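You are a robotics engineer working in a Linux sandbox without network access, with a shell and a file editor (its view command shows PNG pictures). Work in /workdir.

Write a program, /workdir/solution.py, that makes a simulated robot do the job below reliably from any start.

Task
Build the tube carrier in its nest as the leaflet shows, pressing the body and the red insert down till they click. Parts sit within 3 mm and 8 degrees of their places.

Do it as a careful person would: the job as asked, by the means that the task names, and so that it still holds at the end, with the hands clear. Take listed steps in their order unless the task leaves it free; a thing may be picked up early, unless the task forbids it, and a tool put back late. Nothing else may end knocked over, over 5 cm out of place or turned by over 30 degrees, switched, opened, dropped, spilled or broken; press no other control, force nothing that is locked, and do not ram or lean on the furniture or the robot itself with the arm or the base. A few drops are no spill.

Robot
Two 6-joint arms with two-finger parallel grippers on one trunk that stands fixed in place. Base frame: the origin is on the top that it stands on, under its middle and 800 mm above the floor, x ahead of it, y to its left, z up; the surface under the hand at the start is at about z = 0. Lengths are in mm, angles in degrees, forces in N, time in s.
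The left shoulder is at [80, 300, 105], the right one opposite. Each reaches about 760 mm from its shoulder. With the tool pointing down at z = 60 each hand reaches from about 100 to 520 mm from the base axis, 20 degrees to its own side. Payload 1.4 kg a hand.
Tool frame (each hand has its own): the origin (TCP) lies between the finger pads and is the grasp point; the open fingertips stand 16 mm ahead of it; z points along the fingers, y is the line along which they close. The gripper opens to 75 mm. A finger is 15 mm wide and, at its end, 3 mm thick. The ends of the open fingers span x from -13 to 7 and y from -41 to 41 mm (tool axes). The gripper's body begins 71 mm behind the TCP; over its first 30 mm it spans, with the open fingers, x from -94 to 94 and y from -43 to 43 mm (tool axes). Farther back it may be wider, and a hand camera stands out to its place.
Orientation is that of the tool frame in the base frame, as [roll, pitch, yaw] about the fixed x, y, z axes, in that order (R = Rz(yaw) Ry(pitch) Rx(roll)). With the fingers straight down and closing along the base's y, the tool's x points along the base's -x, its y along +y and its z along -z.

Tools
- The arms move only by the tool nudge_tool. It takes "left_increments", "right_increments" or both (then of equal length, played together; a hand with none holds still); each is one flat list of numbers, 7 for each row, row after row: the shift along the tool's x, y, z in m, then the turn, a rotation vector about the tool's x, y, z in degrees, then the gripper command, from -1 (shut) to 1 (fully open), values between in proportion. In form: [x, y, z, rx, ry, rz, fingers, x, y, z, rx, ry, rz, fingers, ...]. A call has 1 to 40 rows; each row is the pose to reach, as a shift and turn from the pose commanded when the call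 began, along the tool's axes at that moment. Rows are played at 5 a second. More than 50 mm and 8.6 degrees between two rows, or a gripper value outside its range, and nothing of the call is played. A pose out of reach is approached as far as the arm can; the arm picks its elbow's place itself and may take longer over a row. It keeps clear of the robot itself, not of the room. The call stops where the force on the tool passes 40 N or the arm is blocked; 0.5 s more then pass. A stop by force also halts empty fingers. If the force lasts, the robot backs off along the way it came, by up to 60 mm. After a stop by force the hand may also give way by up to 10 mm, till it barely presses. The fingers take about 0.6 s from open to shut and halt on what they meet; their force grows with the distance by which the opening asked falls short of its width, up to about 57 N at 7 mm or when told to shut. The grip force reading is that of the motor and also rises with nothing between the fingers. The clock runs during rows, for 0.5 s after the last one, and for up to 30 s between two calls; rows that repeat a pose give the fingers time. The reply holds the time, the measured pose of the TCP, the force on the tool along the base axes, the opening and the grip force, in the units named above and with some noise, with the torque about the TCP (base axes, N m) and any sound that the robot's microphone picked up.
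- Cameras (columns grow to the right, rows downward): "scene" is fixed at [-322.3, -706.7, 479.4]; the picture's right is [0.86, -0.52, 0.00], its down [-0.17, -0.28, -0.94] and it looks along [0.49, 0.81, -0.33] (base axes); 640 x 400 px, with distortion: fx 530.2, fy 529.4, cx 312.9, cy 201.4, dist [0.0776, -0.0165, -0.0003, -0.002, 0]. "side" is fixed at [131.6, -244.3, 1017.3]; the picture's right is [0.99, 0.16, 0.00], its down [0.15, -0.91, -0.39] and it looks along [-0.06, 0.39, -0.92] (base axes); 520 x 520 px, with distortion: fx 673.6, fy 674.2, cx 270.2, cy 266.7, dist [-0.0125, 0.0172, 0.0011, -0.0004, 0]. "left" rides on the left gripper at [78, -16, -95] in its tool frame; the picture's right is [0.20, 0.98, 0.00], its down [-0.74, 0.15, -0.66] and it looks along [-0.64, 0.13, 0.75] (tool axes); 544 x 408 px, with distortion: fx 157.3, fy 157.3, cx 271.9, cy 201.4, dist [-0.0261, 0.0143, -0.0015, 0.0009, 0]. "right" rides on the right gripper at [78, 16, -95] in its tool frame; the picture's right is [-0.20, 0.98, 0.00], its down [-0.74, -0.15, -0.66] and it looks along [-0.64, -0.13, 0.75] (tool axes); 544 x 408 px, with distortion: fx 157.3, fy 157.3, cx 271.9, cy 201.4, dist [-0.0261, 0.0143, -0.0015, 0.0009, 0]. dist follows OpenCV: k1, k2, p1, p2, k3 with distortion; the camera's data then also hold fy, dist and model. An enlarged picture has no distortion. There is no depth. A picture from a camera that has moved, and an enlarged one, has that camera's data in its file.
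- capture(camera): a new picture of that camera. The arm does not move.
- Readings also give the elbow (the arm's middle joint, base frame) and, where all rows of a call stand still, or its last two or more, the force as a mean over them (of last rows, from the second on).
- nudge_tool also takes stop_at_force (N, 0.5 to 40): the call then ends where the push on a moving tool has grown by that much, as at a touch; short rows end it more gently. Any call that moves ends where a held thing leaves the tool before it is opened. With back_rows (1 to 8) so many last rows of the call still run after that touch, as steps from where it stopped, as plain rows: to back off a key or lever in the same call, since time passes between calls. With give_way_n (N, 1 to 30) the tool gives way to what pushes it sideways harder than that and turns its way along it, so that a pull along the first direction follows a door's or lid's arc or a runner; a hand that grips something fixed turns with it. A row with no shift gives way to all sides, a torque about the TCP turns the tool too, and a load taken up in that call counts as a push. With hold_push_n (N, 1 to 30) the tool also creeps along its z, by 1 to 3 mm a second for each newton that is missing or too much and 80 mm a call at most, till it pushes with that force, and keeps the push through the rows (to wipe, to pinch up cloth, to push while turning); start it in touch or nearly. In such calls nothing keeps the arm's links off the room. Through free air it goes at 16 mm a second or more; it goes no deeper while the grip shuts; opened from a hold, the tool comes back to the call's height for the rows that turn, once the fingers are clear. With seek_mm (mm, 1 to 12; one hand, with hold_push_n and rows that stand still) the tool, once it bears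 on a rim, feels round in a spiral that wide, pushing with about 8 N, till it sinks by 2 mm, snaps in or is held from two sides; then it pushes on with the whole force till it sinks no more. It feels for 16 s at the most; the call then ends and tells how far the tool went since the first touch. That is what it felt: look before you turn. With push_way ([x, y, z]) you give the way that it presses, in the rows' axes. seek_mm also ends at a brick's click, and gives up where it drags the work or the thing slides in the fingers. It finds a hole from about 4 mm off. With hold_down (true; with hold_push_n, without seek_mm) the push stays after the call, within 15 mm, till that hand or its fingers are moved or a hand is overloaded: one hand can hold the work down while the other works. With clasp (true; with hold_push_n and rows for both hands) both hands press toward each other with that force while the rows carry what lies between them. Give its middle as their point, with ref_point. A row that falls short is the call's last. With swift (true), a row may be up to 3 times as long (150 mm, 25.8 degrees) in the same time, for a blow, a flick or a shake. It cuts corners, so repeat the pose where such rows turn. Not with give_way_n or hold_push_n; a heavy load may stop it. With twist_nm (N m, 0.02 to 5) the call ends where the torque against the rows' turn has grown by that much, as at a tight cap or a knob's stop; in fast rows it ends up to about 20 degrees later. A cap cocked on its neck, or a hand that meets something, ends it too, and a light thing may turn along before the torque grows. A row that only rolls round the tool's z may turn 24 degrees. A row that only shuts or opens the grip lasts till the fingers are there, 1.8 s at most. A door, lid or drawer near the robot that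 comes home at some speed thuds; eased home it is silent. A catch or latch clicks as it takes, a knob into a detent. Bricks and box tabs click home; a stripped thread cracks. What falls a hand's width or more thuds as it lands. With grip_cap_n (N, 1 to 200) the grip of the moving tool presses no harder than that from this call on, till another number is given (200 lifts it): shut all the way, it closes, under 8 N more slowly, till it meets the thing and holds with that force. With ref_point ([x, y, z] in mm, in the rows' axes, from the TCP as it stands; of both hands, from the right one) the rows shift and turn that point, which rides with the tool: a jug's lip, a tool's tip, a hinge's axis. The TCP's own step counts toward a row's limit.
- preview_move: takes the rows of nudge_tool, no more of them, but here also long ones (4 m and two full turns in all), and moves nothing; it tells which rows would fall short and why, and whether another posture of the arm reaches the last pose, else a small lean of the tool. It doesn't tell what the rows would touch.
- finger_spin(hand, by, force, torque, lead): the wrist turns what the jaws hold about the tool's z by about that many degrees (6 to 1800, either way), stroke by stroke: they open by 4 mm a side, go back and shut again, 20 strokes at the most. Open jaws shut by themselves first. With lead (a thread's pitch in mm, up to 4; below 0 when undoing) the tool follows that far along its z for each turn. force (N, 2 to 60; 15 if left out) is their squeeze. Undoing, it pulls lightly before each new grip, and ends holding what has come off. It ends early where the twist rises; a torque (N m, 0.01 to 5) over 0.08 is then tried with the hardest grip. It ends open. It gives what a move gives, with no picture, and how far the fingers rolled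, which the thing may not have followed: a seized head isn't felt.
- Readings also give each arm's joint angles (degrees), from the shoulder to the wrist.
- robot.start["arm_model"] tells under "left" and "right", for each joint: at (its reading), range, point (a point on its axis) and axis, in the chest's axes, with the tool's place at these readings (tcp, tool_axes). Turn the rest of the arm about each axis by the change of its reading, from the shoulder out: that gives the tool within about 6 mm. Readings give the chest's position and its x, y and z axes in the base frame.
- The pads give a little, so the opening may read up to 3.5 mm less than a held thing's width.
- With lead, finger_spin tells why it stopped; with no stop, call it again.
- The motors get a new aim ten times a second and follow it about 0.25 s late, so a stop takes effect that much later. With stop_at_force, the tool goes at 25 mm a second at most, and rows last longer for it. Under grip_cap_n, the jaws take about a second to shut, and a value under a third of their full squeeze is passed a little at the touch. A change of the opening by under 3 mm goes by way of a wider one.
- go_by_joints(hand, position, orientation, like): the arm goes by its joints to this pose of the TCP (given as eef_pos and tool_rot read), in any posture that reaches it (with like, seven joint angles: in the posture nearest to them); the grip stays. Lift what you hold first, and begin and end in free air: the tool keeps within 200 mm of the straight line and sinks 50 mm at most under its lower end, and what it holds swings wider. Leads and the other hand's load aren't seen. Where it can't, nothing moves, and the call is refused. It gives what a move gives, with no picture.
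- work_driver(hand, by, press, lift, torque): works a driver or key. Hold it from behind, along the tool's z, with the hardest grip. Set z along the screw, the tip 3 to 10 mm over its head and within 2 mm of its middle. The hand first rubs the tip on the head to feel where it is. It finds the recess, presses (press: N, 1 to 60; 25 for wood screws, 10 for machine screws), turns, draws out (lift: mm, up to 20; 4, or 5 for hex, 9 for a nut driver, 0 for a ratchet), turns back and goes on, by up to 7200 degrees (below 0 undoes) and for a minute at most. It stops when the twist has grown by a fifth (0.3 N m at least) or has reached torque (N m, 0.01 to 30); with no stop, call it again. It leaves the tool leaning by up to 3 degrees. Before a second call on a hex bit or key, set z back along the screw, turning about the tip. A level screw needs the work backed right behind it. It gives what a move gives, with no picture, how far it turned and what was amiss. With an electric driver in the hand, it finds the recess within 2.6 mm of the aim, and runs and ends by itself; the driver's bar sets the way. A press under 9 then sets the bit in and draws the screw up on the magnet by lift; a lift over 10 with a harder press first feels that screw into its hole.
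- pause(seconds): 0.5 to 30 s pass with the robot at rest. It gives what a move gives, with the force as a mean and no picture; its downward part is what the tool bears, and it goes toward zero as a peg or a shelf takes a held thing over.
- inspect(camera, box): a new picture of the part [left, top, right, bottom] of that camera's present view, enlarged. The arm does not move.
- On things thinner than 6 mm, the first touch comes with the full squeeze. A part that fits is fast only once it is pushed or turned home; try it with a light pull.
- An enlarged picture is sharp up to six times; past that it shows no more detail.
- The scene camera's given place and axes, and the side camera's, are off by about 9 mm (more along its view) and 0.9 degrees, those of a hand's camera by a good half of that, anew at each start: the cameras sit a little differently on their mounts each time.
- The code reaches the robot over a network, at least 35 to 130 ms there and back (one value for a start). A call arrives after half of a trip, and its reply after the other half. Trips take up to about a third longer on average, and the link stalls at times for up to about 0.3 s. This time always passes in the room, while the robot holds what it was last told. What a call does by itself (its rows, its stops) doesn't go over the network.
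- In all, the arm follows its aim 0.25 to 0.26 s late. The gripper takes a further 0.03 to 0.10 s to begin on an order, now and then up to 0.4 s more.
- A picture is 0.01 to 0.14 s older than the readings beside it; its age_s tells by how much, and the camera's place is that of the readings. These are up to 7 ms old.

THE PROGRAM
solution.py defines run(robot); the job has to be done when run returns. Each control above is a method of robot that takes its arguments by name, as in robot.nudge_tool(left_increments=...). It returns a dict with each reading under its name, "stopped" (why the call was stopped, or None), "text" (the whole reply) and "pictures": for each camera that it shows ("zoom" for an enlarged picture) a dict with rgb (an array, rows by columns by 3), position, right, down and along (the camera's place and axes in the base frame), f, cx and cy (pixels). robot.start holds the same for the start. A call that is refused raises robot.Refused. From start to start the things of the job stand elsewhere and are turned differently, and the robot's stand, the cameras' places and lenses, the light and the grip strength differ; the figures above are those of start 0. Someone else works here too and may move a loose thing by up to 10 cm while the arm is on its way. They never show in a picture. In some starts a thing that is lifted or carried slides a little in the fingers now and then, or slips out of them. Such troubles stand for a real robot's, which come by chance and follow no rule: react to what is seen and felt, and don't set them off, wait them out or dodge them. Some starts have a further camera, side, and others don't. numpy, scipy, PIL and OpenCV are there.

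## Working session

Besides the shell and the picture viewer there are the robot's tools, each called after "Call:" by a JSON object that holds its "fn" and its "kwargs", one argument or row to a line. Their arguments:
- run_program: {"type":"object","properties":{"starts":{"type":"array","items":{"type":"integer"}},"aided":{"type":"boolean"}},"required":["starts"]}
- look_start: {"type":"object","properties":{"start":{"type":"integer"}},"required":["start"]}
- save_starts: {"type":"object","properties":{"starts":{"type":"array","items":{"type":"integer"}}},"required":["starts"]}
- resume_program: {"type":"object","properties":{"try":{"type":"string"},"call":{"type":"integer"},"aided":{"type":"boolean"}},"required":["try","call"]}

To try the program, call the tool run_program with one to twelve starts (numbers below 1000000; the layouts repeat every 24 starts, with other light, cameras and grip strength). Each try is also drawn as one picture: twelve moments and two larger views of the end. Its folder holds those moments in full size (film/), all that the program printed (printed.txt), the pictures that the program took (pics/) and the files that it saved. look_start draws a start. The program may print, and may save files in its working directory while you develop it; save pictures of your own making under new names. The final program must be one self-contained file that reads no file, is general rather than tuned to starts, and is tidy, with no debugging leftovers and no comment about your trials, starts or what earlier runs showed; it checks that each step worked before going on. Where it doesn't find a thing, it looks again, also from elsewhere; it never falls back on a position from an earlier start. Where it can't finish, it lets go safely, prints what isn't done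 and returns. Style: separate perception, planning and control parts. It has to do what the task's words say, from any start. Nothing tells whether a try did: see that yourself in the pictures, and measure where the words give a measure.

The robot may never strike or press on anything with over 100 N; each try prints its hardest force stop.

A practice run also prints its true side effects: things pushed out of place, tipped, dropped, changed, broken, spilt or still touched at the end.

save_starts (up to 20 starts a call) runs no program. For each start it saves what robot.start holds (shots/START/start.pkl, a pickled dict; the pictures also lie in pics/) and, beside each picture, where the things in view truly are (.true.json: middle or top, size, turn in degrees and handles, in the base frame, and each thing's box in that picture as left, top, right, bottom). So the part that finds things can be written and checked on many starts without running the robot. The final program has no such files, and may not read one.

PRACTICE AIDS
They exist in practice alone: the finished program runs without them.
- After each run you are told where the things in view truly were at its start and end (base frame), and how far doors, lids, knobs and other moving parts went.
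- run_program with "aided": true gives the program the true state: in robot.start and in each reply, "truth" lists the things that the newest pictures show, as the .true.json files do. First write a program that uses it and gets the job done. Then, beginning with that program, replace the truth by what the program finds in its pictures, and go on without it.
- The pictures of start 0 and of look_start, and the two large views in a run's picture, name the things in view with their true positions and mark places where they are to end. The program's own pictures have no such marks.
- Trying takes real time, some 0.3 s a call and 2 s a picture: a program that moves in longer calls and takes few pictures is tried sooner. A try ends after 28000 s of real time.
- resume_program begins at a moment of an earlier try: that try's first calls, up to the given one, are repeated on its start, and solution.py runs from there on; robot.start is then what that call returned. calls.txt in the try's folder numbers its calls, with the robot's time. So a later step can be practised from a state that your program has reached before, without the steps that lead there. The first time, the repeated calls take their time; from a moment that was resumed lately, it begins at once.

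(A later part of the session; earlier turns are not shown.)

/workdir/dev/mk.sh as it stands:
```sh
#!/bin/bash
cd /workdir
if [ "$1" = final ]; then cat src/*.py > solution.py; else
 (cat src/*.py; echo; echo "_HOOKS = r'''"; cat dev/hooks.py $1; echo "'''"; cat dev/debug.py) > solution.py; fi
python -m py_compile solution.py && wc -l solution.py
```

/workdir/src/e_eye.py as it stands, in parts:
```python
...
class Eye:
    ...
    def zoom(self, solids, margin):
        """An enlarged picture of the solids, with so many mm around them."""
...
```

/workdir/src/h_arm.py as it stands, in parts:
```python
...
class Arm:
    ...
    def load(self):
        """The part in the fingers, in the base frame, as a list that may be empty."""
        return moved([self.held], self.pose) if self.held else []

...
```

```bash
cd /workdir && python -c "
import json
print(json.load(open('shots/3/pics/000_scene.true.json')))" | cut -c1-1500
```

```text
{'time_s': 0.0, 'things': [{'name': 'ribbed carrier foot', 'centre': [186.0, 93.0, 9.0], 'size': [37.0, 37.0, 17.0], 'yaw': 175.0, 'tilt': 0, 'foot_top_z': [0.0, 17.0], 'box': [286, 259, 306, 275]}, {'name': 'brass ballast ring', 'centre': [177.0, 147.0, 6.0], 'size': [24.0, 24.0, 12.0], 'yaw': 118.0, 'tilt': 0, 'foot_top_z': [0.0, 12.0], 'box': [270, 255, 283, 265]}, {'name': 'blue chip capsule', 'centre': [196.0, -33.0, 6.0], 'size': [12.0, 12.0, 12.0], 'yaw': 46.0, 'tilt': 0, 'foot_top_z': [0.0, 12.0], 'box': [340, 286, 347, 296]}, {'name': 'numbered carrier body', 'centre': [119.0, 175.0, 15.0], 'size': [33.0, 33.0, 29.0], 'yaw': -113.0, 'tilt': 0, 'foot_top_z': [0.0, 29.0], 'box': [235, 248, 251, 267]}, {'name': 'red funnel insert', 'centre': [158.0, -106.0, 14.0], 'size': [27.0, 27.0, 28.0], 'yaw': 94.0, 'tilt': 0, 'foot_top_z':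 [0.0, 28.0], 'box': [346, 299, 364, 321]}, {'name': 'red plug', 'centre': [327.0, -313.0, 7.0], 'size': [14.0, 14.0, 52.0], 'yaw': -90.0, 'tilt': 90, 'foot_top_z': [0.0, 14.0], 'box': [529, 331, 553, 349]}, {'name': 'green plug', 'centre': [327.0, -247.0, 7.0], 'size': [14.0, 14.0, 52.0], 'yaw': -90.0, 'tilt': 90, 'foot_top_z': [0.0, 14.0], 'box': [488, 312, 512, 328]}, {'name': 'red plug', 'centre': [327.0, -377.0, 7.0], 'size': [14.0, 14.0, 52.0], 'yaw': -90.0, 'tilt': 90, 'foot_top_z': [0.0, 14.0], 'box': [575, 351, 600, 372]}, {'name': 'green plug', 'centre': [327.0, -183.0, 7.0], 'size': [14.0, 14.0, 52.0], 'yaw': -90.0, 'tilt': 90, 'foot_t
```

```bash
cd /workdir && python - <<'E'
import cv2,numpy as np
ims=[]
for s in (1,5,9,13,17,21):
    im=cv2.imread(f'shots/{s}/pics/000_scene.png'); ims.append(cv2.resize(im,(640,400)))
cv2.imwrite('dev/a.png',np.vstack([np.hstack(ims[i:i+2]) for i in range(0,6,2)]))
E
```

```text
(no output)
```

View /workdir/dev/a.png

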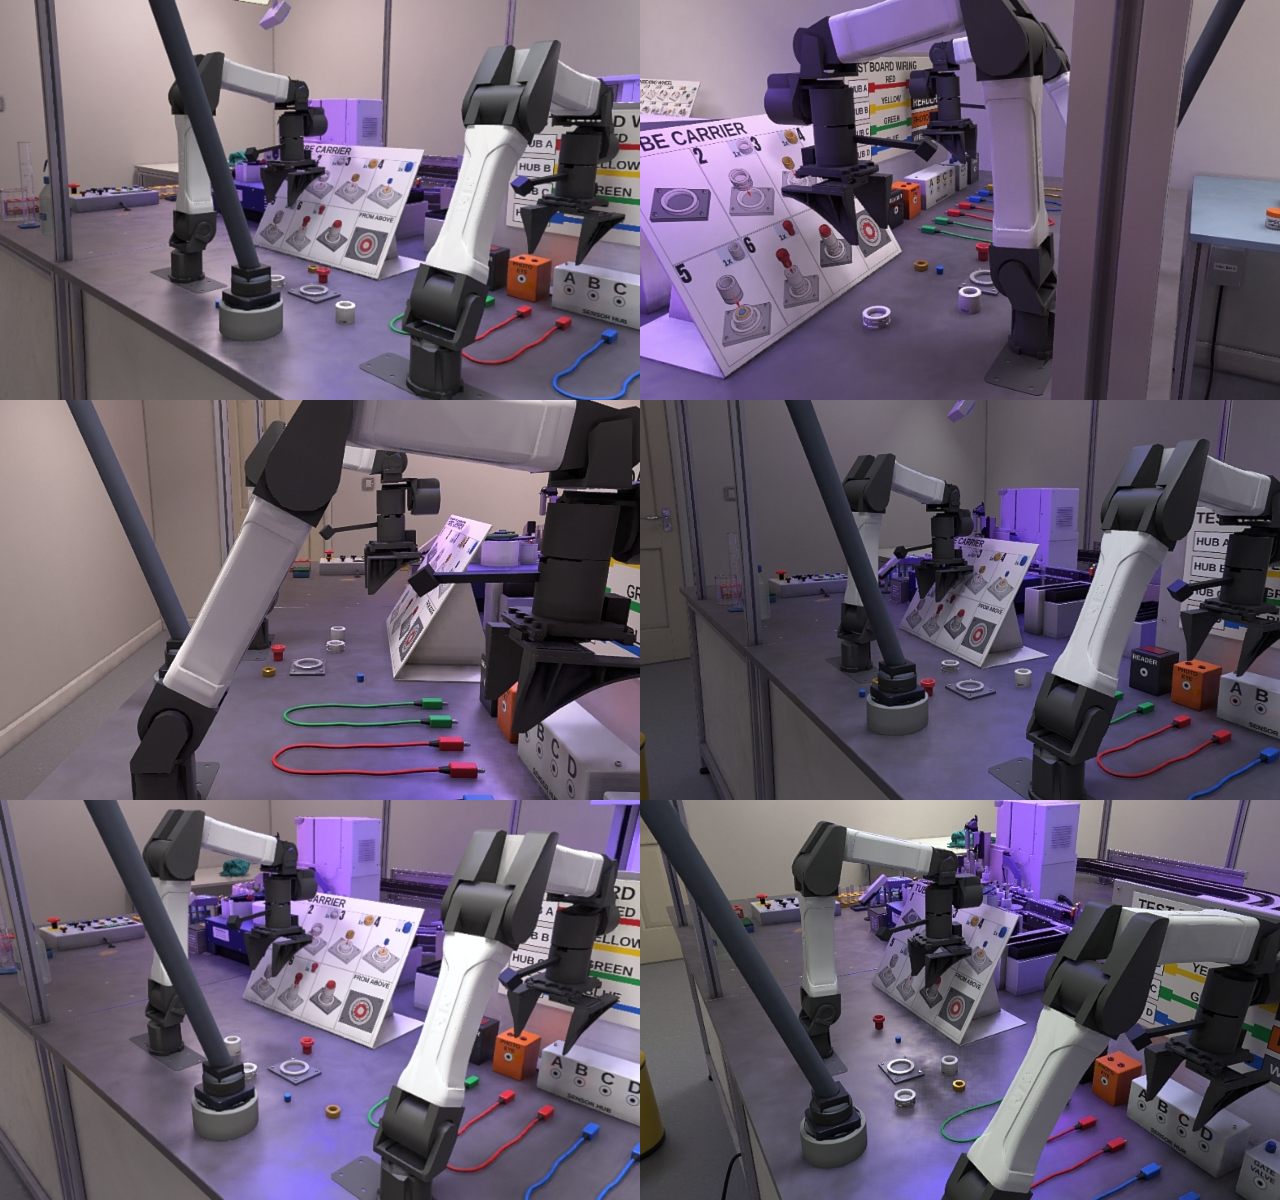

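```bash
cd /workdir && ls runs | head -12; for d in runs/00[1-6]*; do echo $d $(ls $d/pics 2>/dev/null | wc -l); done; ls runs/001*/pics runs/002*/pics 2>/dev/null | head -60
```

```text
003_start4
004_start4
005_start4
006_start4
007_start4
008_start4
009_start0
009_start1
009_start10
009_start11
009_start2
009_start3
runs/003_start4 8
runs/004_start4 12
runs/005_start4 44
runs/006_start4 116
```

```bash
cd /workdir && ls pics pics/* | head -30; ls runs/003_start4/pics runs/004_start4/pics; ls runs/034_start48/pics | head -20
```

```text
pics:
runs/003_start4/pics:
000_left.json
000_left.png
000_right.json
000_right.png
000_scene.json
000_scene.png
000_side.json
000_side.png

runs/004_start4/pics:
000_left.json
000_left.png
000_right.json
000_right.png
000_scene.json
000_scene.png
000_side.json
000_side.png
002_side.json
002_side.png
003_scene.json
003_scene.png
000_left.json
000_left.png
000_right.json
000_right.png
000_scene.json
000_scene.png
000_side.json
000_side.png
001_zoom.json
001_zoom.png
002_left.json
002_left.png
003_zoom.json
003_zoom.png
007_left.json
007_left.png
008_zoom.json
008_zoom.png
010_zoom.json
010_zoom.pngls: cannot access 'pics/*': No such file or directory
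```

```bash
cd /workdir && cat > solution.py <<'E'
def run(robot):
    robot.inspect(camera='scene', box=[0, 230, 200, 355])
    robot.inspect(camera='scene', box=[90, 190, 290, 315])
    robot.inspect(camera='scene', box=[0, 110, 200, 235])
    robot.inspect(camera='scene', box=[190, 250, 380, 350])
E
```

```text
(no output)
```

Call:
{"fn": "run_program", "kwargs": {
  "starts": [5],
  "aided": true
}}

```text
start 5: the program ran to its end; ended at 0 s after 4 calls; force stops 0; side effects: none; picture: runs/035_start5/film.png
truly, at the start (base frame, mm): ribbed carrier foot middle [274.0, 334.0, 9.0], turned 32.0 degrees; brass ballast ring middle [305.0, 142.0, 6.0], turned -77.0 degrees; blue chip capsule middle [268.0, 146.0, 6.0], turned 161.0 degrees; numbered carrier body middle [173.0, 244.0, 15.0], turned 56.0 degrees; red funnel insert middle [223.0, 57.0, 14.0], turned -128.0 degrees; blue plug middle [377.0, -293.0, 7.0], turned -90.0 degrees; red plug middle [377.0, -227.0, 7.0], turned -90.0 degrees; carrier leaflet middle [461.0, 305.0, 133.0], turned -89.0 degrees; red plug middle [377.0, -163.0, 7.0], turned -90.0 degrees; red lead middle [250.0, -195.0, 3.0]; green plug middle [377.0, -97.0, 7.0], turned -90.0 degrees; green plug middle [377.0, -33.0, 7.0], turned -90.0 degrees; green lead middle [250.0, -65.0, 3.0]
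truly, at the end (base frame, mm): ribbed carrier foot middle [274.0, 334.0, 9.0], turned 32.0 degrees; brass ballast ring middle [305.0, 142.0, 6.0], turned -77.0 degrees; blue chip capsule middle [268.0, 146.0, 6.0], turned 161.0 degrees; numbered carrier body middle [173.0, 244.0, 15.0], turned 56.0 degrees; red funnel insert middle [223.0, 57.0, 14.0], turned -128.0 degrees; blue plug middle [377.0, -293.0, 7.0], turned -90.0 degrees; red plug middle [377.0, -227.0, 7.0], turned -90.0 degrees; carrier leaflet middle [461.0, 305.0, 133.0], turned -89.0 degrees; red plug middle [377.0, -163.0, 7.0], turned -90.0 degrees; red lead middle [250.0, -195.0, 3.0]; green plug middle [377.0, -97.0, 7.0], turned -90.0 degrees; green plug middle [377.0, -33.0, 7.0], turned -90.0 degrees; green lead middle [250.0, -65.0, 3.0]
```

```bash
cd /workdir && dev/mk.sh final && python - <<'E'
import cv2,numpy as np,glob
ims=[cv2.resize(cv2.imread(f),(640,400)) for f in sorted(glob.glob('runs/035_start5/pics/*zoom.png'))]
cv2.imwrite('dev/a.png',np.vstack([np.hstack(ims[i:i+2]) for i in range(0,4,2)]))
E
```

```text
1682 solution.py
```

View /workdir/dev/a.png

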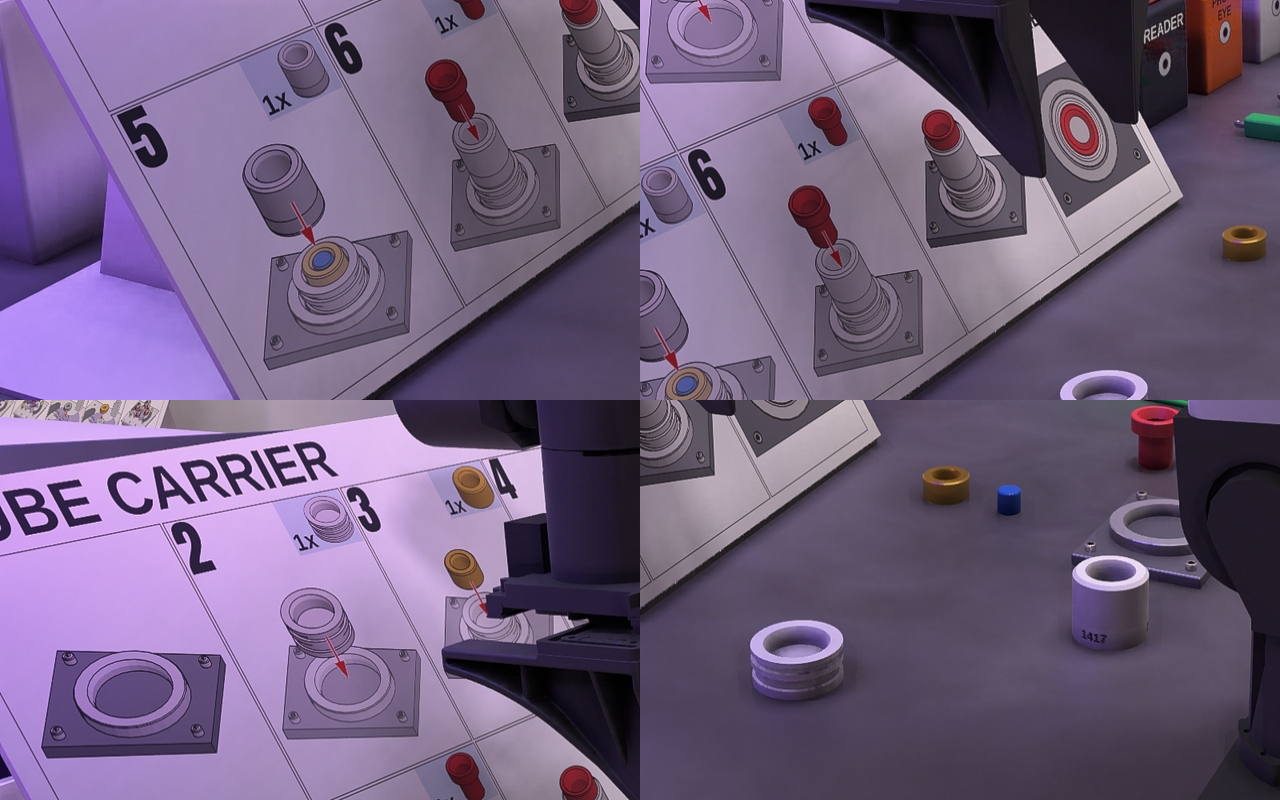

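```bash
cd /workdir && python dev/names.py solution.py; awk 'length>120' solution.py | wc -l; grep -nE "open\(|pickle|truth|print\(" solution.py; md5sum solution.py
```

```text
undefined: set()
unused: ['run']
0
840:    def is_open(self, point):
847:        return self.is_open(point) and not (self.built and level_distance(point, self.seen['nest'].pose.p) < 35)
866:                  if self.is_open(point) and (shape.tint or not self.neighbours(point, 12, name))][:4]
1678:        print(f'Not put in: {", ".join(ORDER[len(builder.done):])} ({mishap}).')
1682:        print(f'The hand is not clear: {mishap}.')
bb04b87182d3208505a12b0904153156  solution.py
```

Call:
{"fn": "run_program", "kwargs": {
  "starts": [60,61,62,63,64,65,66,67,68,69,70,71]
}}

```text
start 60: the program ran to its end; ended at 240 s after 243 calls; force stops 0; side effects: none; picture: runs/036_start60/film.png
truly, at the start (base frame, mm): ribbed carrier foot middle [188.0, 382.0, 9.0], turned -91.0 degrees; brass ballast ring middle [77.0, 151.0, 6.0], turned -34.0 degrees; blue chip capsule middle [242.0, 22.0, 6.0], turned -39.0 degrees; numbered carrier body middle [268.0, 267.0, 15.0], turned 68.0 degrees; red funnel insert middle [143.0, 221.0, 14.0], turned 56.0 degrees; blue plug middle [377.0, -293.0, 7.0], turned -90.0 degrees; red plug middle [377.0, -227.0, 7.0], turned -90.0 degrees; carrier leaflet middle [449.0, 320.0, 133.0], turned -90.0 degrees; red plug middle [377.0, -163.0, 7.0], turned -90.0 degrees; red lead middle [250.0, -195.0, 3.0]; green plug middle [377.0, -97.0, 7.0], turned -90.0 degrees; green plug middle [377.0, -33.0, 7.0], turned -90.0 degrees; green lead middle [250.0, -65.0, 3.0]
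truly, at the end (base frame, mm): ribbed carrier foot middle [183.0, 151.0, 15.0], turned 149.0 degrees; brass ballast ring middle [183.0, 151.0, 21.0], turned -8.0 degrees; blue chip capsule middle [184.0, 151.0, 21.0], turned -31.0 degrees; numbered carrier body middle [183.0, 151.0, 38.0], turned 87.0 degrees; red funnel insert middle [183.0, 151.0, 46.0], turned 11.0 degrees; blue plug middle [377.0, -293.0, 7.0], turned -90.0 degrees; red plug middle [377.0, -227.0, 7.0], turned -90.0 degrees; red plug middle [377.0, -163.0, 7.0], turned -90.0 degrees; carrier leaflet middle [449.0, 320.0, 133.0], turned -90.0 degrees; red lead middle [250.0, -195.0, 3.0]; green plug middle [377.0, -97.0, 7.0], turned -90.0 degrees; green plug middle [377.0, -33.0, 7.0], turned -90.0 degrees; green lead middle [250.0, -65.0, 3.0]

start 61: the program ran to its end; ended at 357 s after 304 calls; force stops 0; side effects: none; picture: runs/036_start61/film.png
truly, at the start (base frame, mm): ribbed carrier foot middle [221.0, 174.0, 9.0], turned 178.0 degrees; brass ballast ring middle [50.0, 174.0, 6.0], turned -54.0 degrees; blue chip capsule middle [0.0, 138.0, 6.0], turned 61.0 degrees; numbered carrier body middle [290.0, 19.0, 15.0], turned -60.0 degrees; red funnel insert middle [104.0, 75.0, 14.0], turned -82.0 degrees; carrier leaflet middle [387.0, 344.0, 133.0], turned -94.0 degrees; red plug middle [377.0, -327.0, 7.0], turned -90.0 degrees; red plug middle [377.0, -263.0, 7.0], turned -90.0 degrees; blue plug middle [377.0, -393.0, 7.0], turned -90.0 degrees; green plug middle [377.0, -197.0, 7.0], turned -90.0 degrees; red lead middle [250.0, -295.0, 3.0]; green plug middle [377.0, -133.0, 7.0], turned -90.0 degrees; green lead middle [250.0, -165.0, 3.0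]
truly, at the end (base frame, mm): ribbed carrier foot middle [184.0, 50.0, 15.0], turned -129.0 degrees; brass ballast ring middle [184.0, 50.0, 21.0], turned -36.0 degrees; blue chip capsule middle [184.0, 50.0, 21.0], turned -165.0 degrees; numbered carrier body middle [184.0, 50.0, 38.0], turned -74.0 degrees; red funnel insert middle [184.0, 50.0, 46.0], turned -127.0 degrees; red plug middle [377.0, -327.0, 7.0], turned -90.0 degrees; red plug middle [377.0, -263.0, 7.0], turned -90.0 degrees; blue plug middle [377.0, -393.0, 7.0], turned -90.0 degrees; green plug middle [377.0, -197.0, 7.0], turned -90.0 degrees; carrier leaflet middle [387.0, 344.0, 133.0], turned -94.0 degrees; red lead middle [250.0, -295.0, 3.0]; green plug middle [377.0, -133.0, 7.0], turned -90.0 degrees; green lead middle [250.0, -165.0, 3.0]

start 62: the program ran to its end; ended at 565 s after 386 calls; force stops 0; side effects: none; picture: runs/036_start62/film.png
truly, at the start (base frame, mm): ribbed carrier foot middle [90.0, 126.0, 9.0], turned 58.0 degrees; brass ballast ring middle [117.0, 38.0, 6.0], turned 148.0 degrees; blue chip capsule middle [108.0, -125.0, 6.0], turned -113.0 degrees; numbered carrier body middle [224.0, 280.0, 15.0], turned 42.0 degrees; red funnel insert middle [222.0, 174.0, 14.0], turned 119.0 degrees; red plug middle [377.0, -277.0, 7.0], turned -90.0 degrees; blue plug middle [377.0, -343.0, 7.0], turned -90.0 degrees; red plug middle [377.0, -213.0, 7.0], turned -90.0 degrees; carrier leaflet middle [444.0, 206.0, 133.0], turned -92.0 degrees; green plug middle [377.0, -147.0, 7.0], turned -90.0 degrees; red lead middle [250.0, -245.0, 3.0]; green plug middle [377.0, -83.0, 7.0], turned -90.0 degrees; green lead middle [250.0, -115.0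, 3.0]
truly, at the end (base frame, mm): ribbed carrier foot middle [183.0, 99.0, 15.0], turned -100.0 degrees; brass ballast ring middle [183.0, 99.0, 21.0], turned -172.0 degrees; blue chip capsule middle [183.0, 99.0, 21.0], turned 158.0 degrees; numbered carrier body middle [183.0, 99.0, 38.0], turned -9.0 degrees; red funnel insert middle [183.0, 99.0, 46.0], turned 128.0 degrees; red plug middle [377.0, -277.0, 7.0], turned -90.0 degrees; blue plug middle [377.0, -343.0, 7.0], turned -90.0 degrees; red plug middle [377.0, -213.0, 7.0], turned -90.0 degrees; green plug middle [377.0, -147.0, 7.0], turned -90.0 degrees; red lead middle [250.0, -245.0, 3.0]; carrier leaflet middle [444.0, 206.0, 133.0], turned -92.0 degrees; green plug middle [377.0, -83.0, 7.0], turned -90.0 degrees; green lead middle [250.0, -115.0, 3.0]

start 63: the program ran to its end; ended at 344 s after 309 calls; force stops 0; side effects: none; picture: runs/036_start63/film.png
truly, at the start (base frame, mm): ribbed carrier foot middle [289.0, 200.0, 9.0], turned -156.0 degrees; brass ballast ring middle [165.0, 242.0, 6.0], turned 101.0 degrees; blue chip capsule middle [315.0, 129.0, 6.0], turned 68.0 degrees; numbered carrier body middle [294.0, 80.0, 15.0], turned -175.0 degrees; red funnel insert middle [272.0, 139.0, 14.0], turned 42.0 degrees; blue plug middle [377.0, -293.0, 7.0], turned -90.0 degrees; red plug middle [377.0, -227.0, 7.0], turned -90.0 degrees; carrier leaflet middle [471.0, 269.0, 133.0], turned -83.0 degrees; red plug middle [377.0, -163.0, 7.0], turned -90.0 degrees; red lead middle [250.0, -195.0, 3.0]; green plug middle [377.0, -97.0, 7.0], turned -90.0 degrees; green plug middle [377.0, -33.0, 7.0], turned -90.0 degrees; green lead middle [250.0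, -65.0, 3.0]
truly, at the end (base frame, mm): ribbed carrier foot middle [182.0, 150.0, 15.0], turned 73.0 degrees; brass ballast ring middle [182.0, 149.0, 21.0], turned 40.0 degrees; blue chip capsule middle [182.0, 149.0, 21.0], turned 76.0 degrees; numbered carrier body middle [182.0, 150.0, 38.0], turned 178.0 degrees; red funnel insert middle [182.0, 150.0, 46.0], turned 30.0 degrees; blue plug middle [377.0, -293.0, 7.0], turned -90.0 degrees; red plug middle [377.0, -227.0, 7.0], turned -90.0 degrees; red plug middle [377.0, -163.0, 7.0], turned -90.0 degrees; red lead middle [250.0, -195.0, 3.0]; carrier leaflet middle [471.0, 269.0, 133.0], turned -83.0 degrees; green plug middle [377.0, -97.0, 7.0], turned -90.0 degrees; green plug middle [377.0, -33.0, 7.0], turned -90.0 degrees; green lead middle [250.0, -65.0, 3.0]

start 64: the program ran to its end; ended at 400 s after 377 calls; force stops 0; side effects: none; picture: runs/036_start64/film.png
truly, at the start (base frame, mm): ribbed carrier foot middle [130.0, 439.0, 9.0], turned -89.0 degrees; brass ballast ring middle [167.0, 502.0, 6.0], turned 157.0 degrees; blue chip capsule middle [277.0, 194.0, 6.0], turned 92.0 degrees; numbered carrier body middle [259.0, 308.0, 15.0], turned -85.0 degrees; red funnel insert middle [226.0, 162.0, 14.0], turned 109.0 degrees; blue plug middle [377.0, -193.0, 7.0], turned -90.0 degrees; red plug middle [377.0, -127.0, 7.0], turned -90.0 degrees; red plug middle [377.0, -63.0, 7.0], turned -90.0 degrees; red lead middle [250.0, -95.0, 3.0]; green plug middle [377.0, 3.0, 7.0], turned -90.0 degrees; carrier leaflet middle [449.0, 475.0, 133.0], turned -84.0 degrees; green plug middle [377.0, 67.0, 7.0], turned -90.0 degrees; green lead middle [250.0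, 35.0, 3.0]
truly, at the end (base frame, mm): ribbed carrier foot middle [183.0, 250.0, 15.0], turned -88.0 degrees; brass ballast ring middle [183.0, 250.0, 21.0], turned 109.0 degrees; blue chip capsule middle [183.0, 251.0, 21.0], turned 113.0 degrees; numbered carrier body middle [183.0, 250.0, 38.0], turned -116.0 degrees; red funnel insert middle [183.0, 250.0, 46.0], turned 156.0 degrees; blue plug middle [377.0, -193.0, 7.0], turned -90.0 degrees; red plug middle [377.0, -127.0, 7.0], turned -90.0 degrees; green lead middle [250.0, 35.0, 3.0]; red plug middle [377.0, -63.0, 7.0], turned -90.0 degrees; red lead middle [250.0, -95.0, 3.0]; green plug middle [377.0, 67.0, 7.0], turned -90.0 degrees; green plug middle [377.0, 3.0, 7.0], turned -90.0 degrees

start 65: the program ran to its end; ended at 520 s after 433 calls; force stops 0; side effects: none; picture: runs/036_start65/film.png
truly, at the start (base frame, mm): ribbed carrier foot middle [110.0, 99.0, 9.0], turned 20.0 degrees; brass ballast ring middle [134.0, -100.0, 6.0], turned 119.0 degrees; blue chip capsule middle [109.0, -18.0, 6.0], turned 16.0 degrees; numbered carrier body middle [148.0, 197.0, 15.0], turned -115.0 degrees; red funnel insert middle [256.0, 95.0, 14.0], turned -148.0 degrees; red plug middle [377.0, -327.0, 7.0], turned -90.0 degrees; red plug middle [377.0, -263.0, 7.0], turned -90.0 degrees; blue plug middle [377.0, -393.0, 7.0], turned -90.0 degrees; green plug middle [377.0, -197.0, 7.0], turned -90.0 degrees; carrier leaflet middle [447.0, 228.0, 133.0], turned -88.0 degrees; red lead middle [250.0, -295.0, 3.0]; green plug middle [377.0, -133.0, 7.0], turned -90.0 degrees; green lead middle [250.0, -165.0, 3.0]
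truly, at the end (base frame, mm): ribbed carrier foot middle [183.0, 49.0, 15.0], turned 22.0 degrees; brass ballast ring middle [183.0, 50.0, 21.0], turned 81.0 degrees; blue chip capsule middle [183.0, 50.0, 21.0], turned -136.0 degrees; numbered carrier body middle [183.0, 49.0, 38.0], turned -160.0 degrees; red funnel insert middle [183.0, 49.0, 46.0], turned -166.0 degrees; red plug middle [377.0, -327.0, 7.0], turned -90.0 degrees; red plug middle [377.0, -263.0, 7.0], turned -90.0 degrees; blue plug middle [377.0, -393.0, 7.0], turned -90.0 degrees; green plug middle [377.0, -197.0, 7.0], turned -90.0 degrees; red lead middle [250.0, -295.0, 3.0]; green plug middle [377.0, -133.0, 7.0], turned -90.0 degrees; carrier leaflet middle [447.0, 228.0, 133.0], turned -88.0 degrees; green lead middle [250.0, -165.0, 3.0]

start 66: the program ran to its end; ended at 323 s after 249 calls; force stops 0; side effects: none; picture: runs/036_start66/film.png
truly, at the start (base frame, mm): ribbed carrier foot middle [229.0, 154.0, 9.0], turned -48.0 degrees; brass ballast ring middle [314.0, 7.0, 6.0], turned -154.0 degrees; blue chip capsule middle [243.0, 57.0, 6.0], turned -59.0 degrees; numbered carrier body middle [230.0, 253.0, 15.0], turned -170.0 degrees; red funnel insert middle [21.0, 156.0, 14.0], turned -178.0 degrees; red plug middle [377.0, -327.0, 7.0], turned -90.0 degrees; red plug middle [377.0, -263.0, 7.0], turned -90.0 degrees; blue plug middle [377.0, -393.0, 7.0], turned -90.0 degrees; green plug middle [377.0, -197.0, 7.0], turned -90.0 degrees; red lead middle [250.0, -295.0, 3.0]; green plug middle [377.0, -133.0, 7.0], turned -90.0 degrees; carrier leaflet middle [481.0, 184.0, 133.0], turned -83.0 degrees; green lead middle [250.0, -165.0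, 3.0]
truly, at the end (base frame, mm): ribbed carrier foot middle [183.0, 49.0, 15.0], turned -19.0 degrees; brass ballast ring middle [182.0, 49.0, 21.0], turned -136.0 degrees; blue chip capsule middle [182.0, 49.0, 21.0], turned -78.0 degrees; numbered carrier body middle [183.0, 49.0, 38.0], turned 150.0 degrees; red funnel insert middle [183.0, 49.0, 46.0], turned -175.0 degrees; red plug middle [377.0, -327.0, 7.0], turned -90.0 degrees; red plug middle [377.0, -263.0, 7.0], turned -90.0 degrees; blue plug middle [377.0, -393.0, 7.0], turned -90.0 degrees; green plug middle [377.0, -197.0, 7.0], turned -90.0 degrees; red lead middle [250.0, -295.0, 3.0]; green plug middle [377.0, -133.0, 7.0], turned -90.0 degrees; green lead middle [250.0, -165.0, 3.0]; carrier leaflet middle [481.0, 184.0, 133.0], turned -83.0 degrees

start 67: the program ran to its end; ended at 244 s after 264 calls; force stops 0; side effects: none; picture: runs/036_start67/film.png
truly, at the start (base frame, mm): ribbed carrier foot middle [249.0, 294.0, 9.0], turned 102.0 degrees; brass ballast ring middle [158.0, 224.0, 6.0], turned 104.0 degrees; blue chip capsule middle [244.0, 147.0, 6.0], turned -10.0 degrees; numbered carrier body middle [208.0, 219.0, 15.0], turned 102.0 degrees; red funnel insert middle [241.0, 94.0, 14.0], turned -170.0 degrees; red plug middle [377.0, -277.0, 7.0], turned -90.0 degrees; blue plug middle [377.0, -343.0, 7.0], turned -90.0 degrees; red plug middle [377.0, -213.0, 7.0], turned -90.0 degrees; carrier leaflet middle [461.0, 254.0, 133.0], turned -86.0 degrees; green plug middle [377.0, -147.0, 7.0], turned -90.0 degrees; red lead middle [250.0, -245.0, 3.0]; green plug middle [377.0, -83.0, 7.0], turned -90.0 degrees; green lead middle [250.0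, -115.0, 3.0]
truly, at the end (base frame, mm): ribbed carrier foot middle [182.0, 100.0, 15.0], turned 95.0 degrees; brass ballast ring middle [182.0, 100.0, 21.0], turned 102.0 degrees; blue chip capsule middle [181.0, 100.0, 21.0], turned -100.0 degrees; numbered carrier body middle [182.0, 100.0, 38.0], turned 71.0 degrees; red funnel insert middle [182.0, 100.0, 46.0], turned 140.0 degrees; red plug middle [377.0, -277.0, 7.0], turned -90.0 degrees; blue plug middle [377.0, -343.0, 7.0], turned -90.0 degrees; red plug middle [377.0, -213.0, 7.0], turned -90.0 degrees; green plug middle [377.0, -147.0, 7.0], turned -90.0 degrees; red lead middle [250.0, -245.0, 3.0]; carrier leaflet middle [461.0, 254.0, 133.0], turned -86.0 degrees; green plug middle [377.0, -83.0, 7.0], turned -90.0 degrees; green lead middle [250.0, -115.0, 3.0]

start 68: the program ran to its end; ended at 243 s after 252 calls; force stops 0; side effects: none; picture: runs/036_start68/film.png
truly, at the start (base frame, mm): ribbed carrier foot middle [206.0, 249.0, 9.0], turned 36.0 degrees; brass ballast ring middle [190.0, 110.0, 6.0], turned 147.0 degrees; blue chip capsule middle [259.0, -15.0, 6.0], turned -151.0 degrees; numbered carrier body middle [145.0, 165.0, 15.0], turned 48.0 degrees; red funnel insert middle [59.0, -134.0, 14.0], turned 129.0 degrees; carrier leaflet middle [394.0, 211.0, 133.0], turned -89.0 degrees; red plug middle [327.0, -327.0, 7.0], turned -90.0 degrees; red plug middle [327.0, -263.0, 7.0], turned -90.0 degrees; blue plug middle [327.0, -393.0, 7.0], turned -90.0 degrees; green plug middle [327.0, -197.0, 7.0], turned -90.0 degrees; red lead middle [200.0, -295.0, 3.0]; green plug middle [327.0, -133.0, 7.0], turned -90.0 degrees; green lead middle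 [200.0, -165.0, 3.0]
truly, at the end (base frame, mm): ribbed carrier foot middle [133.0, 49.0, 15.0], turned -47.0 degrees; brass ballast ring middle [133.0, 49.0, 21.0], turned 130.0 degrees; blue chip capsule middle [134.0, 49.0, 21.0], turned -157.0 degrees; numbered carrier body middle [133.0, 49.0, 38.0], turned 3.0 degrees; red funnel insert middle [133.0, 49.0, 46.0], turned -135.0 degrees; red plug middle [327.0, -327.0, 7.0], turned -90.0 degrees; red plug middle [327.0, -263.0, 7.0], turned -90.0 degrees; blue plug middle [327.0, -393.0, 7.0], turned -90.0 degrees; green plug middle [327.0, -197.0, 7.0], turned -90.0 degrees; carrier leaflet middle [394.0, 211.0, 133.0], turned -89.0 degrees; red lead middle [200.0, -295.0, 3.0]; green plug middle [327.0, -133.0, 7.0], turned -90.0 degrees; green lead middle [200.0, -165.0, 3.0]

start 69: the program ran to its end; ended at 297 s after 280 calls; force stops 0; side effects: none; picture: runs/036_start69/film.png
truly, at the start (base frame, mm): ribbed carrier foot middle [144.0, 50.0, 9.0], turned -58.0 degrees; brass ballast ring middle [250.0, 39.0, 6.0], turned -163.0 degrees; blue chip capsule middle [228.0, 260.0, 6.0], turned 178.0 degrees; numbered carrier body middle [264.0, 98.0, 15.0], turned 42.0 degrees; red funnel insert middle [219.0, 343.0, 14.0], turned -12.0 degrees; blue plug middle [377.0, -293.0, 7.0], turned -90.0 degrees; red plug middle [377.0, -227.0, 7.0], turned -90.0 degrees; carrier leaflet middle [412.0, 392.0, 133.0], turned -86.0 degrees; red plug middle [377.0, -163.0, 7.0], turned -90.0 degrees; red lead middle [250.0, -195.0, 3.0]; green plug middle [377.0, -97.0, 7.0], turned -90.0 degrees; green plug middle [377.0, -33.0, 7.0], turned -90.0 degrees; green lead middle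 [250.0, -65.0, 3.0]
truly, at the end (base frame, mm): ribbed carrier foot middle [182.0, 150.0, 15.0], turned -38.0 degrees; brass ballast ring middle [181.0, 149.0, 21.0], turned -152.0 degrees; blue chip capsule middle [182.0, 149.0, 21.0], turned -150.0 degrees; numbered carrier body middle [182.0, 150.0, 38.0], turned 33.0 degrees; red funnel insert middle [182.0, 150.0, 46.0], turned -101.0 degrees; blue plug middle [377.0, -293.0, 7.0], turned -90.0 degrees; red plug middle [377.0, -227.0, 7.0], turned -90.0 degrees; red plug middle [377.0, -163.0, 7.0], turned -90.0 degrees; carrier leaflet middle [412.0, 392.0, 133.0], turned -86.0 degrees; red lead middle [250.0, -195.0, 3.0]; green plug middle [377.0, -97.0, 7.0], turned -90.0 degrees; green plug middle [377.0, -33.0, 7.0], turned -90.0 degrees; green lead middle [250.0, -65.0, 3.0]

start 70: the program ran to its end; ended at 234 s after 266 calls; force stops 0; side effects: none; picture: runs/036_start70/film.png
truly, at the start (base frame, mm): ribbed carrier foot middle [91.0, 96.0, 9.0], turned 89.0 degrees; brass ballast ring middle [254.0, 407.0, 6.0], turned -145.0 degrees; blue chip capsule middle [39.0, 153.0, 6.0], turned -140.0 degrees; numbered carrier body middle [250.0, 211.0, 15.0], turned 49.0 degrees; red funnel insert middle [182.0, 235.0, 14.0], turned 85.0 degrees; blue plug middle [377.0, -293.0, 7.0], turned -90.0 degrees; red plug middle [377.0, -227.0, 7.0], turned -90.0 degrees; carrier leaflet middle [449.0, 320.0, 133.0], turned -90.0 degrees; red plug middle [377.0, -163.0, 7.0], turned -90.0 degrees; red lead middle [250.0, -195.0, 3.0]; green plug middle [377.0, -97.0, 7.0], turned -90.0 degrees; green plug middle [377.0, -33.0, 7.0], turned -90.0 degrees; green lead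 middle [250.0, -65.0, 3.0]
truly, at the end (base frame, mm): ribbed carrier foot middle [183.0, 150.0, 15.0], turned 99.0 degrees; brass ballast ring middle [183.0, 151.0, 21.0], turned 134.0 degrees; blue chip capsule middle [183.0, 151.0, 21.0], turned -111.0 degrees; numbered carrier body middle [183.0, 150.0, 38.0], turned 24.0 degrees; red funnel insert middle [183.0, 150.0, 46.0], turned 25.0 degrees; blue plug middle [377.0, -293.0, 7.0], turned -90.0 degrees; red plug middle [377.0, -227.0, 7.0], turned -90.0 degrees; red plug middle [377.0, -163.0, 7.0], turned -90.0 degrees; carrier leaflet middle [449.0, 320.0, 133.0], turned -90.0 degrees; red lead middle [250.0, -195.0, 3.0]; green plug middle [377.0, -97.0, 7.0], turned -90.0 degrees; green plug middle [377.0, -33.0, 7.0], turned -90.0 degrees; green lead middle [250.0, -65.0, 3.0]

start 71: the program ran to its end; ended at 277 s after 255 calls; force stops 0; side effects: none; picture: runs/036_start71/film.png
truly, at the start (base frame, mm): ribbed carrier foot middle [146.0, 247.0, 9.0], turned 140.0 degrees; brass ballast ring middle [93.0, 68.0, 6.0], turned 48.0 degrees; blue chip capsule middle [115.0, -79.0, 6.0], turned -96.0 degrees; numbered carrier body middle [81.0, 167.0, 15.0], turned 79.0 degrees; red funnel insert middle [138.0, 149.0, 14.0], turned -17.0 degrees; red plug middle [377.0, -327.0, 7.0], turned -90.0 degrees; red plug middle [377.0, -263.0, 7.0], turned -90.0 degrees; carrier leaflet middle [422.0, 237.0, 133.0], turned -83.0 degrees; blue plug middle [377.0, -393.0, 7.0], turned -90.0 degrees; green plug middle [377.0, -197.0, 7.0], turned -90.0 degrees; red lead middle [250.0, -295.0, 3.0]; green plug middle [377.0, -133.0, 7.0], turned -90.0 degrees; green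 lead middle [250.0, -165.0, 3.0]
truly, at the end (base frame, mm): ribbed carrier foot middle [183.0, 50.0, 15.0], turned 69.0 degrees; brass ballast ring middle [183.0, 50.0, 21.0], turned -3.0 degrees; blue chip capsule middle [183.0, 50.0, 21.0], turned -28.0 degrees; numbered carrier body middle [183.0, 50.0, 38.0], turned 78.0 degrees; red funnel insert middle [183.0, 50.0, 46.0], turned -37.0 degrees; red plug middle [377.0, -327.0, 7.0], turned -90.0 degrees; red plug middle [377.0, -263.0, 7.0], turned -90.0 degrees; blue plug middle [377.0, -393.0, 7.0], turned -90.0 degrees; green plug middle [377.0, -197.0, 7.0], turned -90.0 degrees; carrier leaflet middle [422.0, 237.0, 133.0], turned -83.0 degrees; red lead middle [250.0, -295.0, 3.0]; green plug middle [377.0, -133.0, 7.0], turned -90.0 degrees; green lead middle [250.0, -165.0, 3.0]
```

```bash
cd /workdir; for s in $(seq 60 71); do echo "$s printed: [$(cat runs/036_start$s/printed.txt)] pics $(ls runs/036_start$s/pics/*.png | wc -l)"; done; ls runs/036_start62 runs/036_start62/film; head -5 runs/036_start62/calls.txt; cat runs/036_start62/pics/001_zoom.json | head -c 600
```

```text
60 printed: [] pics 90
61 printed: [] pics 108
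62 printed: [] pics 158
63 printed: [] pics 113
64 printed: [] pics 126
65 printed: [] pics 149
66 printed: [] pics 98
67 printed: [] pics 99
68 printed: [] pics 96
69 printed: [] pics 103
70 printed: [] pics 98
71 printed: [] pics 96
runs/036_start62:
calls.txt
film
film.png
pics
printed.txt
solution.py

runs/036_start62/film:
00_0s.png
01_24s.png
02_41s.png
03_79s.png
04_118s.png
05_155s.png
06_209s.png
07_252s.png
08_320s.png
09_394s.png
10_463s.png
11_565s.png
1 0.1 s inspect
2 0.4 s capture
3 3.7 s inspect
4 4.3 s inspect
5 4.7 s inspect
{"position": [228.7, 280.4, 221.2], "right": [-0.201, 0.9796, -0.0015], "down": [0.7514, 0.1552, 0.6414], "along": [0.6285, 0.1278, -0.7672], "f": 394.5, "cx": 280.0, "cy": 193.4, "age_s": 0.08}
```

View /workdir/runs/036_start62/film.png

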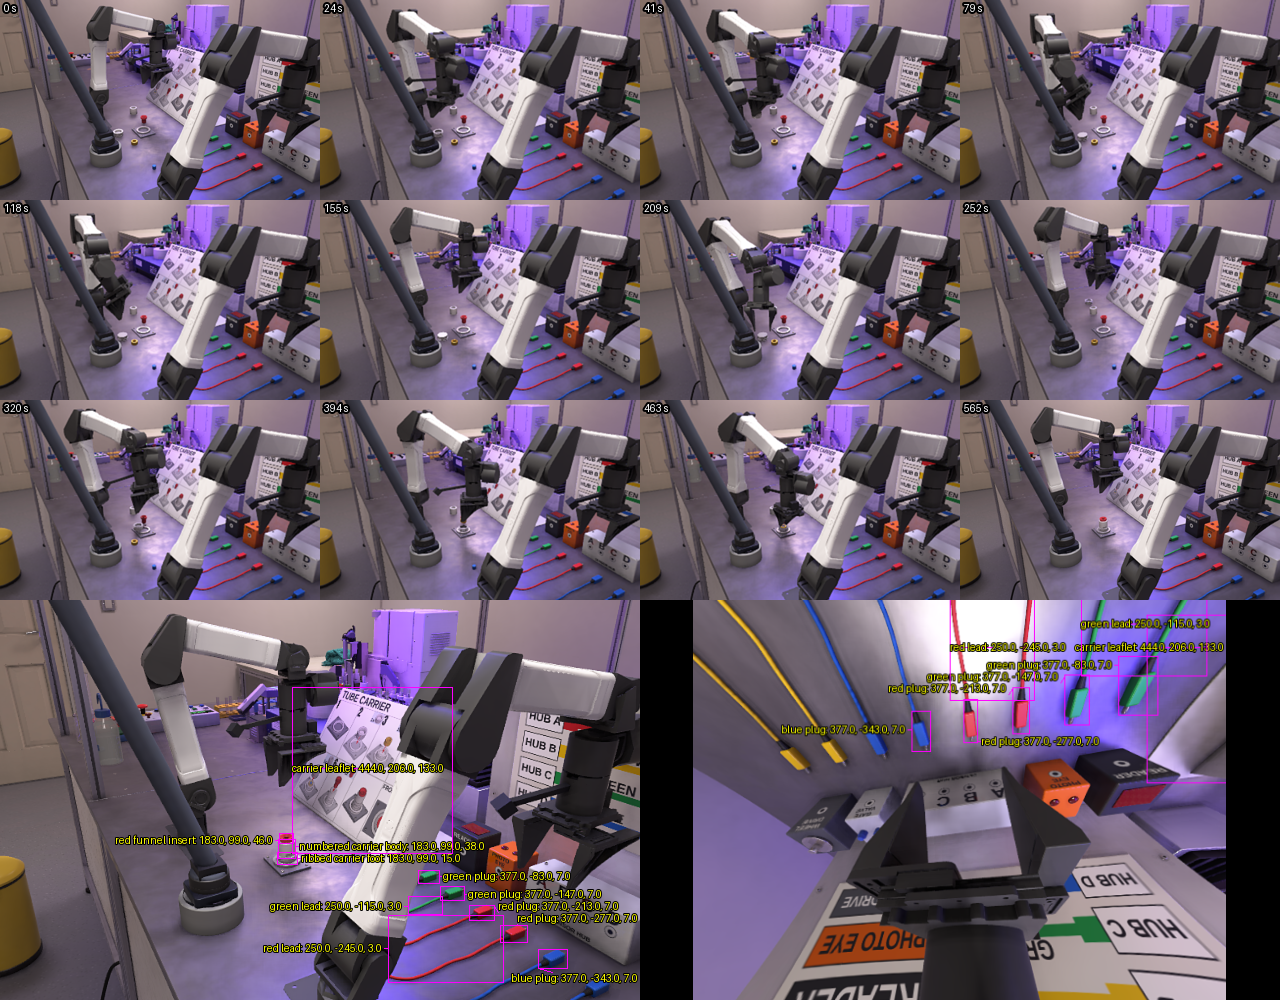

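```bash
cd /workdir && cat > dev/contact.py <<'E'
import sys,glob,cv2,numpy as np
d=sorted(glob.glob('/workdir/runs/*'+sys.argv[1]))[-1]; a,b=int(sys.argv[2]),int(sys.argv[3]); w=int(sys.argv[4]) if len(sys.argv)>4 else 100
ims=[]
for f in sorted(glob.glob(d+'/pics/*.png')):
    n=int(f.split('/')[-1].split('_')[0])
    if n==0 or not a<=n<=b: continue
    im=cv2.resize(cv2.imread(f),(w,w*3//4),interpolation=cv2.INTER_AREA)
    im=np.clip(im*(130/max(im.mean(),1)),0,255).astype('uint8')
    cv2.putText(im,str(n),(1,10),0,.35,(0,0,0),3); cv2.putText(im,str(n),(1,10),0,.35,(0,255,255),1); ims.append(im)
k=1400//w; ims+=[np.zeros_like(ims[0])]*(-len(ims)%k)
cv2.imwrite(sys.argv[5] if len(sys.argv)>5 else '/workdir/dev/a.png',np.vstack([np.hstack(ims[i:i+k]) for i in range(0,len(ims),k)]))
E
python - <<'E'
import glob,json
for s in range(60,72):
    d=f'/workdir/runs/036_start{s}'
    out=[]
    for f in sorted(glob.glob(d+'/pics/*_left.json'))[1:]:
        j=json.load(open(f)); out.append(f.split('/')[-1][:3].lstrip('0'))
    print(s,' '.join(out))
E
python dev/contact.py 036_start62 20 70 140
```

```text
60 2 8 15 20 73 127 174 227
61 2 7 13 19 24 89 151 165 169 227 293
62 2 10 16 23 54 65 67 81 91 99 135 137 142 178 182 227 273 332 381
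63 2 10 15 21 59 66 123 173 237 293
64 2 8 17 73 125 183 213 221 266 304 356
65 2 8 15 22 82 121 126 183 195 200 230 244 249 263 286 345 370 374 425
66 2 9 16 20 25 40 45 81 133 186 237
67 2 11 17 70 120 194 247
68 2 8 15 20 25 30 83 130 187 236
69 2 11 17 71 134 149 155 160 210 265
70 2 7 13 19 24 72 130 184 246
71 2 6 13 22 74 128 133 191 242
```

View /workdir/dev/a.png

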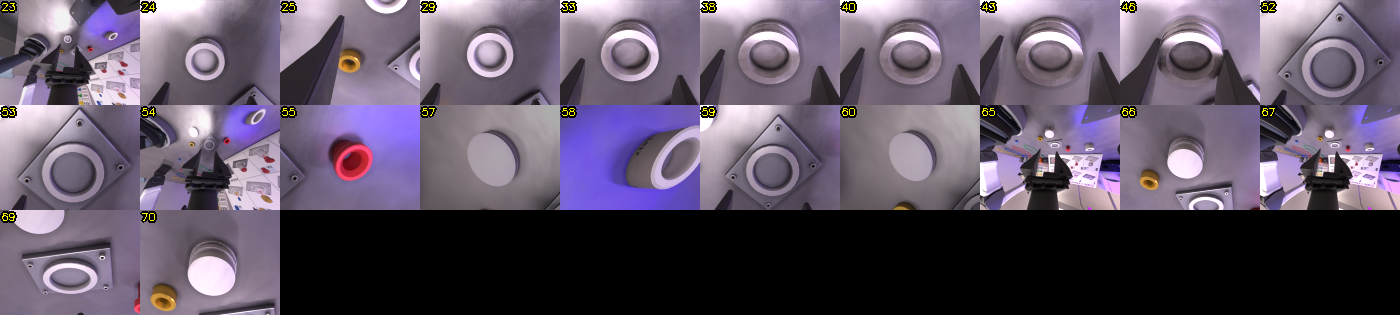

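```bash
cd /workdir && python dev/contact.py 036_start62 71 228 116
```

```text
(no output)
```

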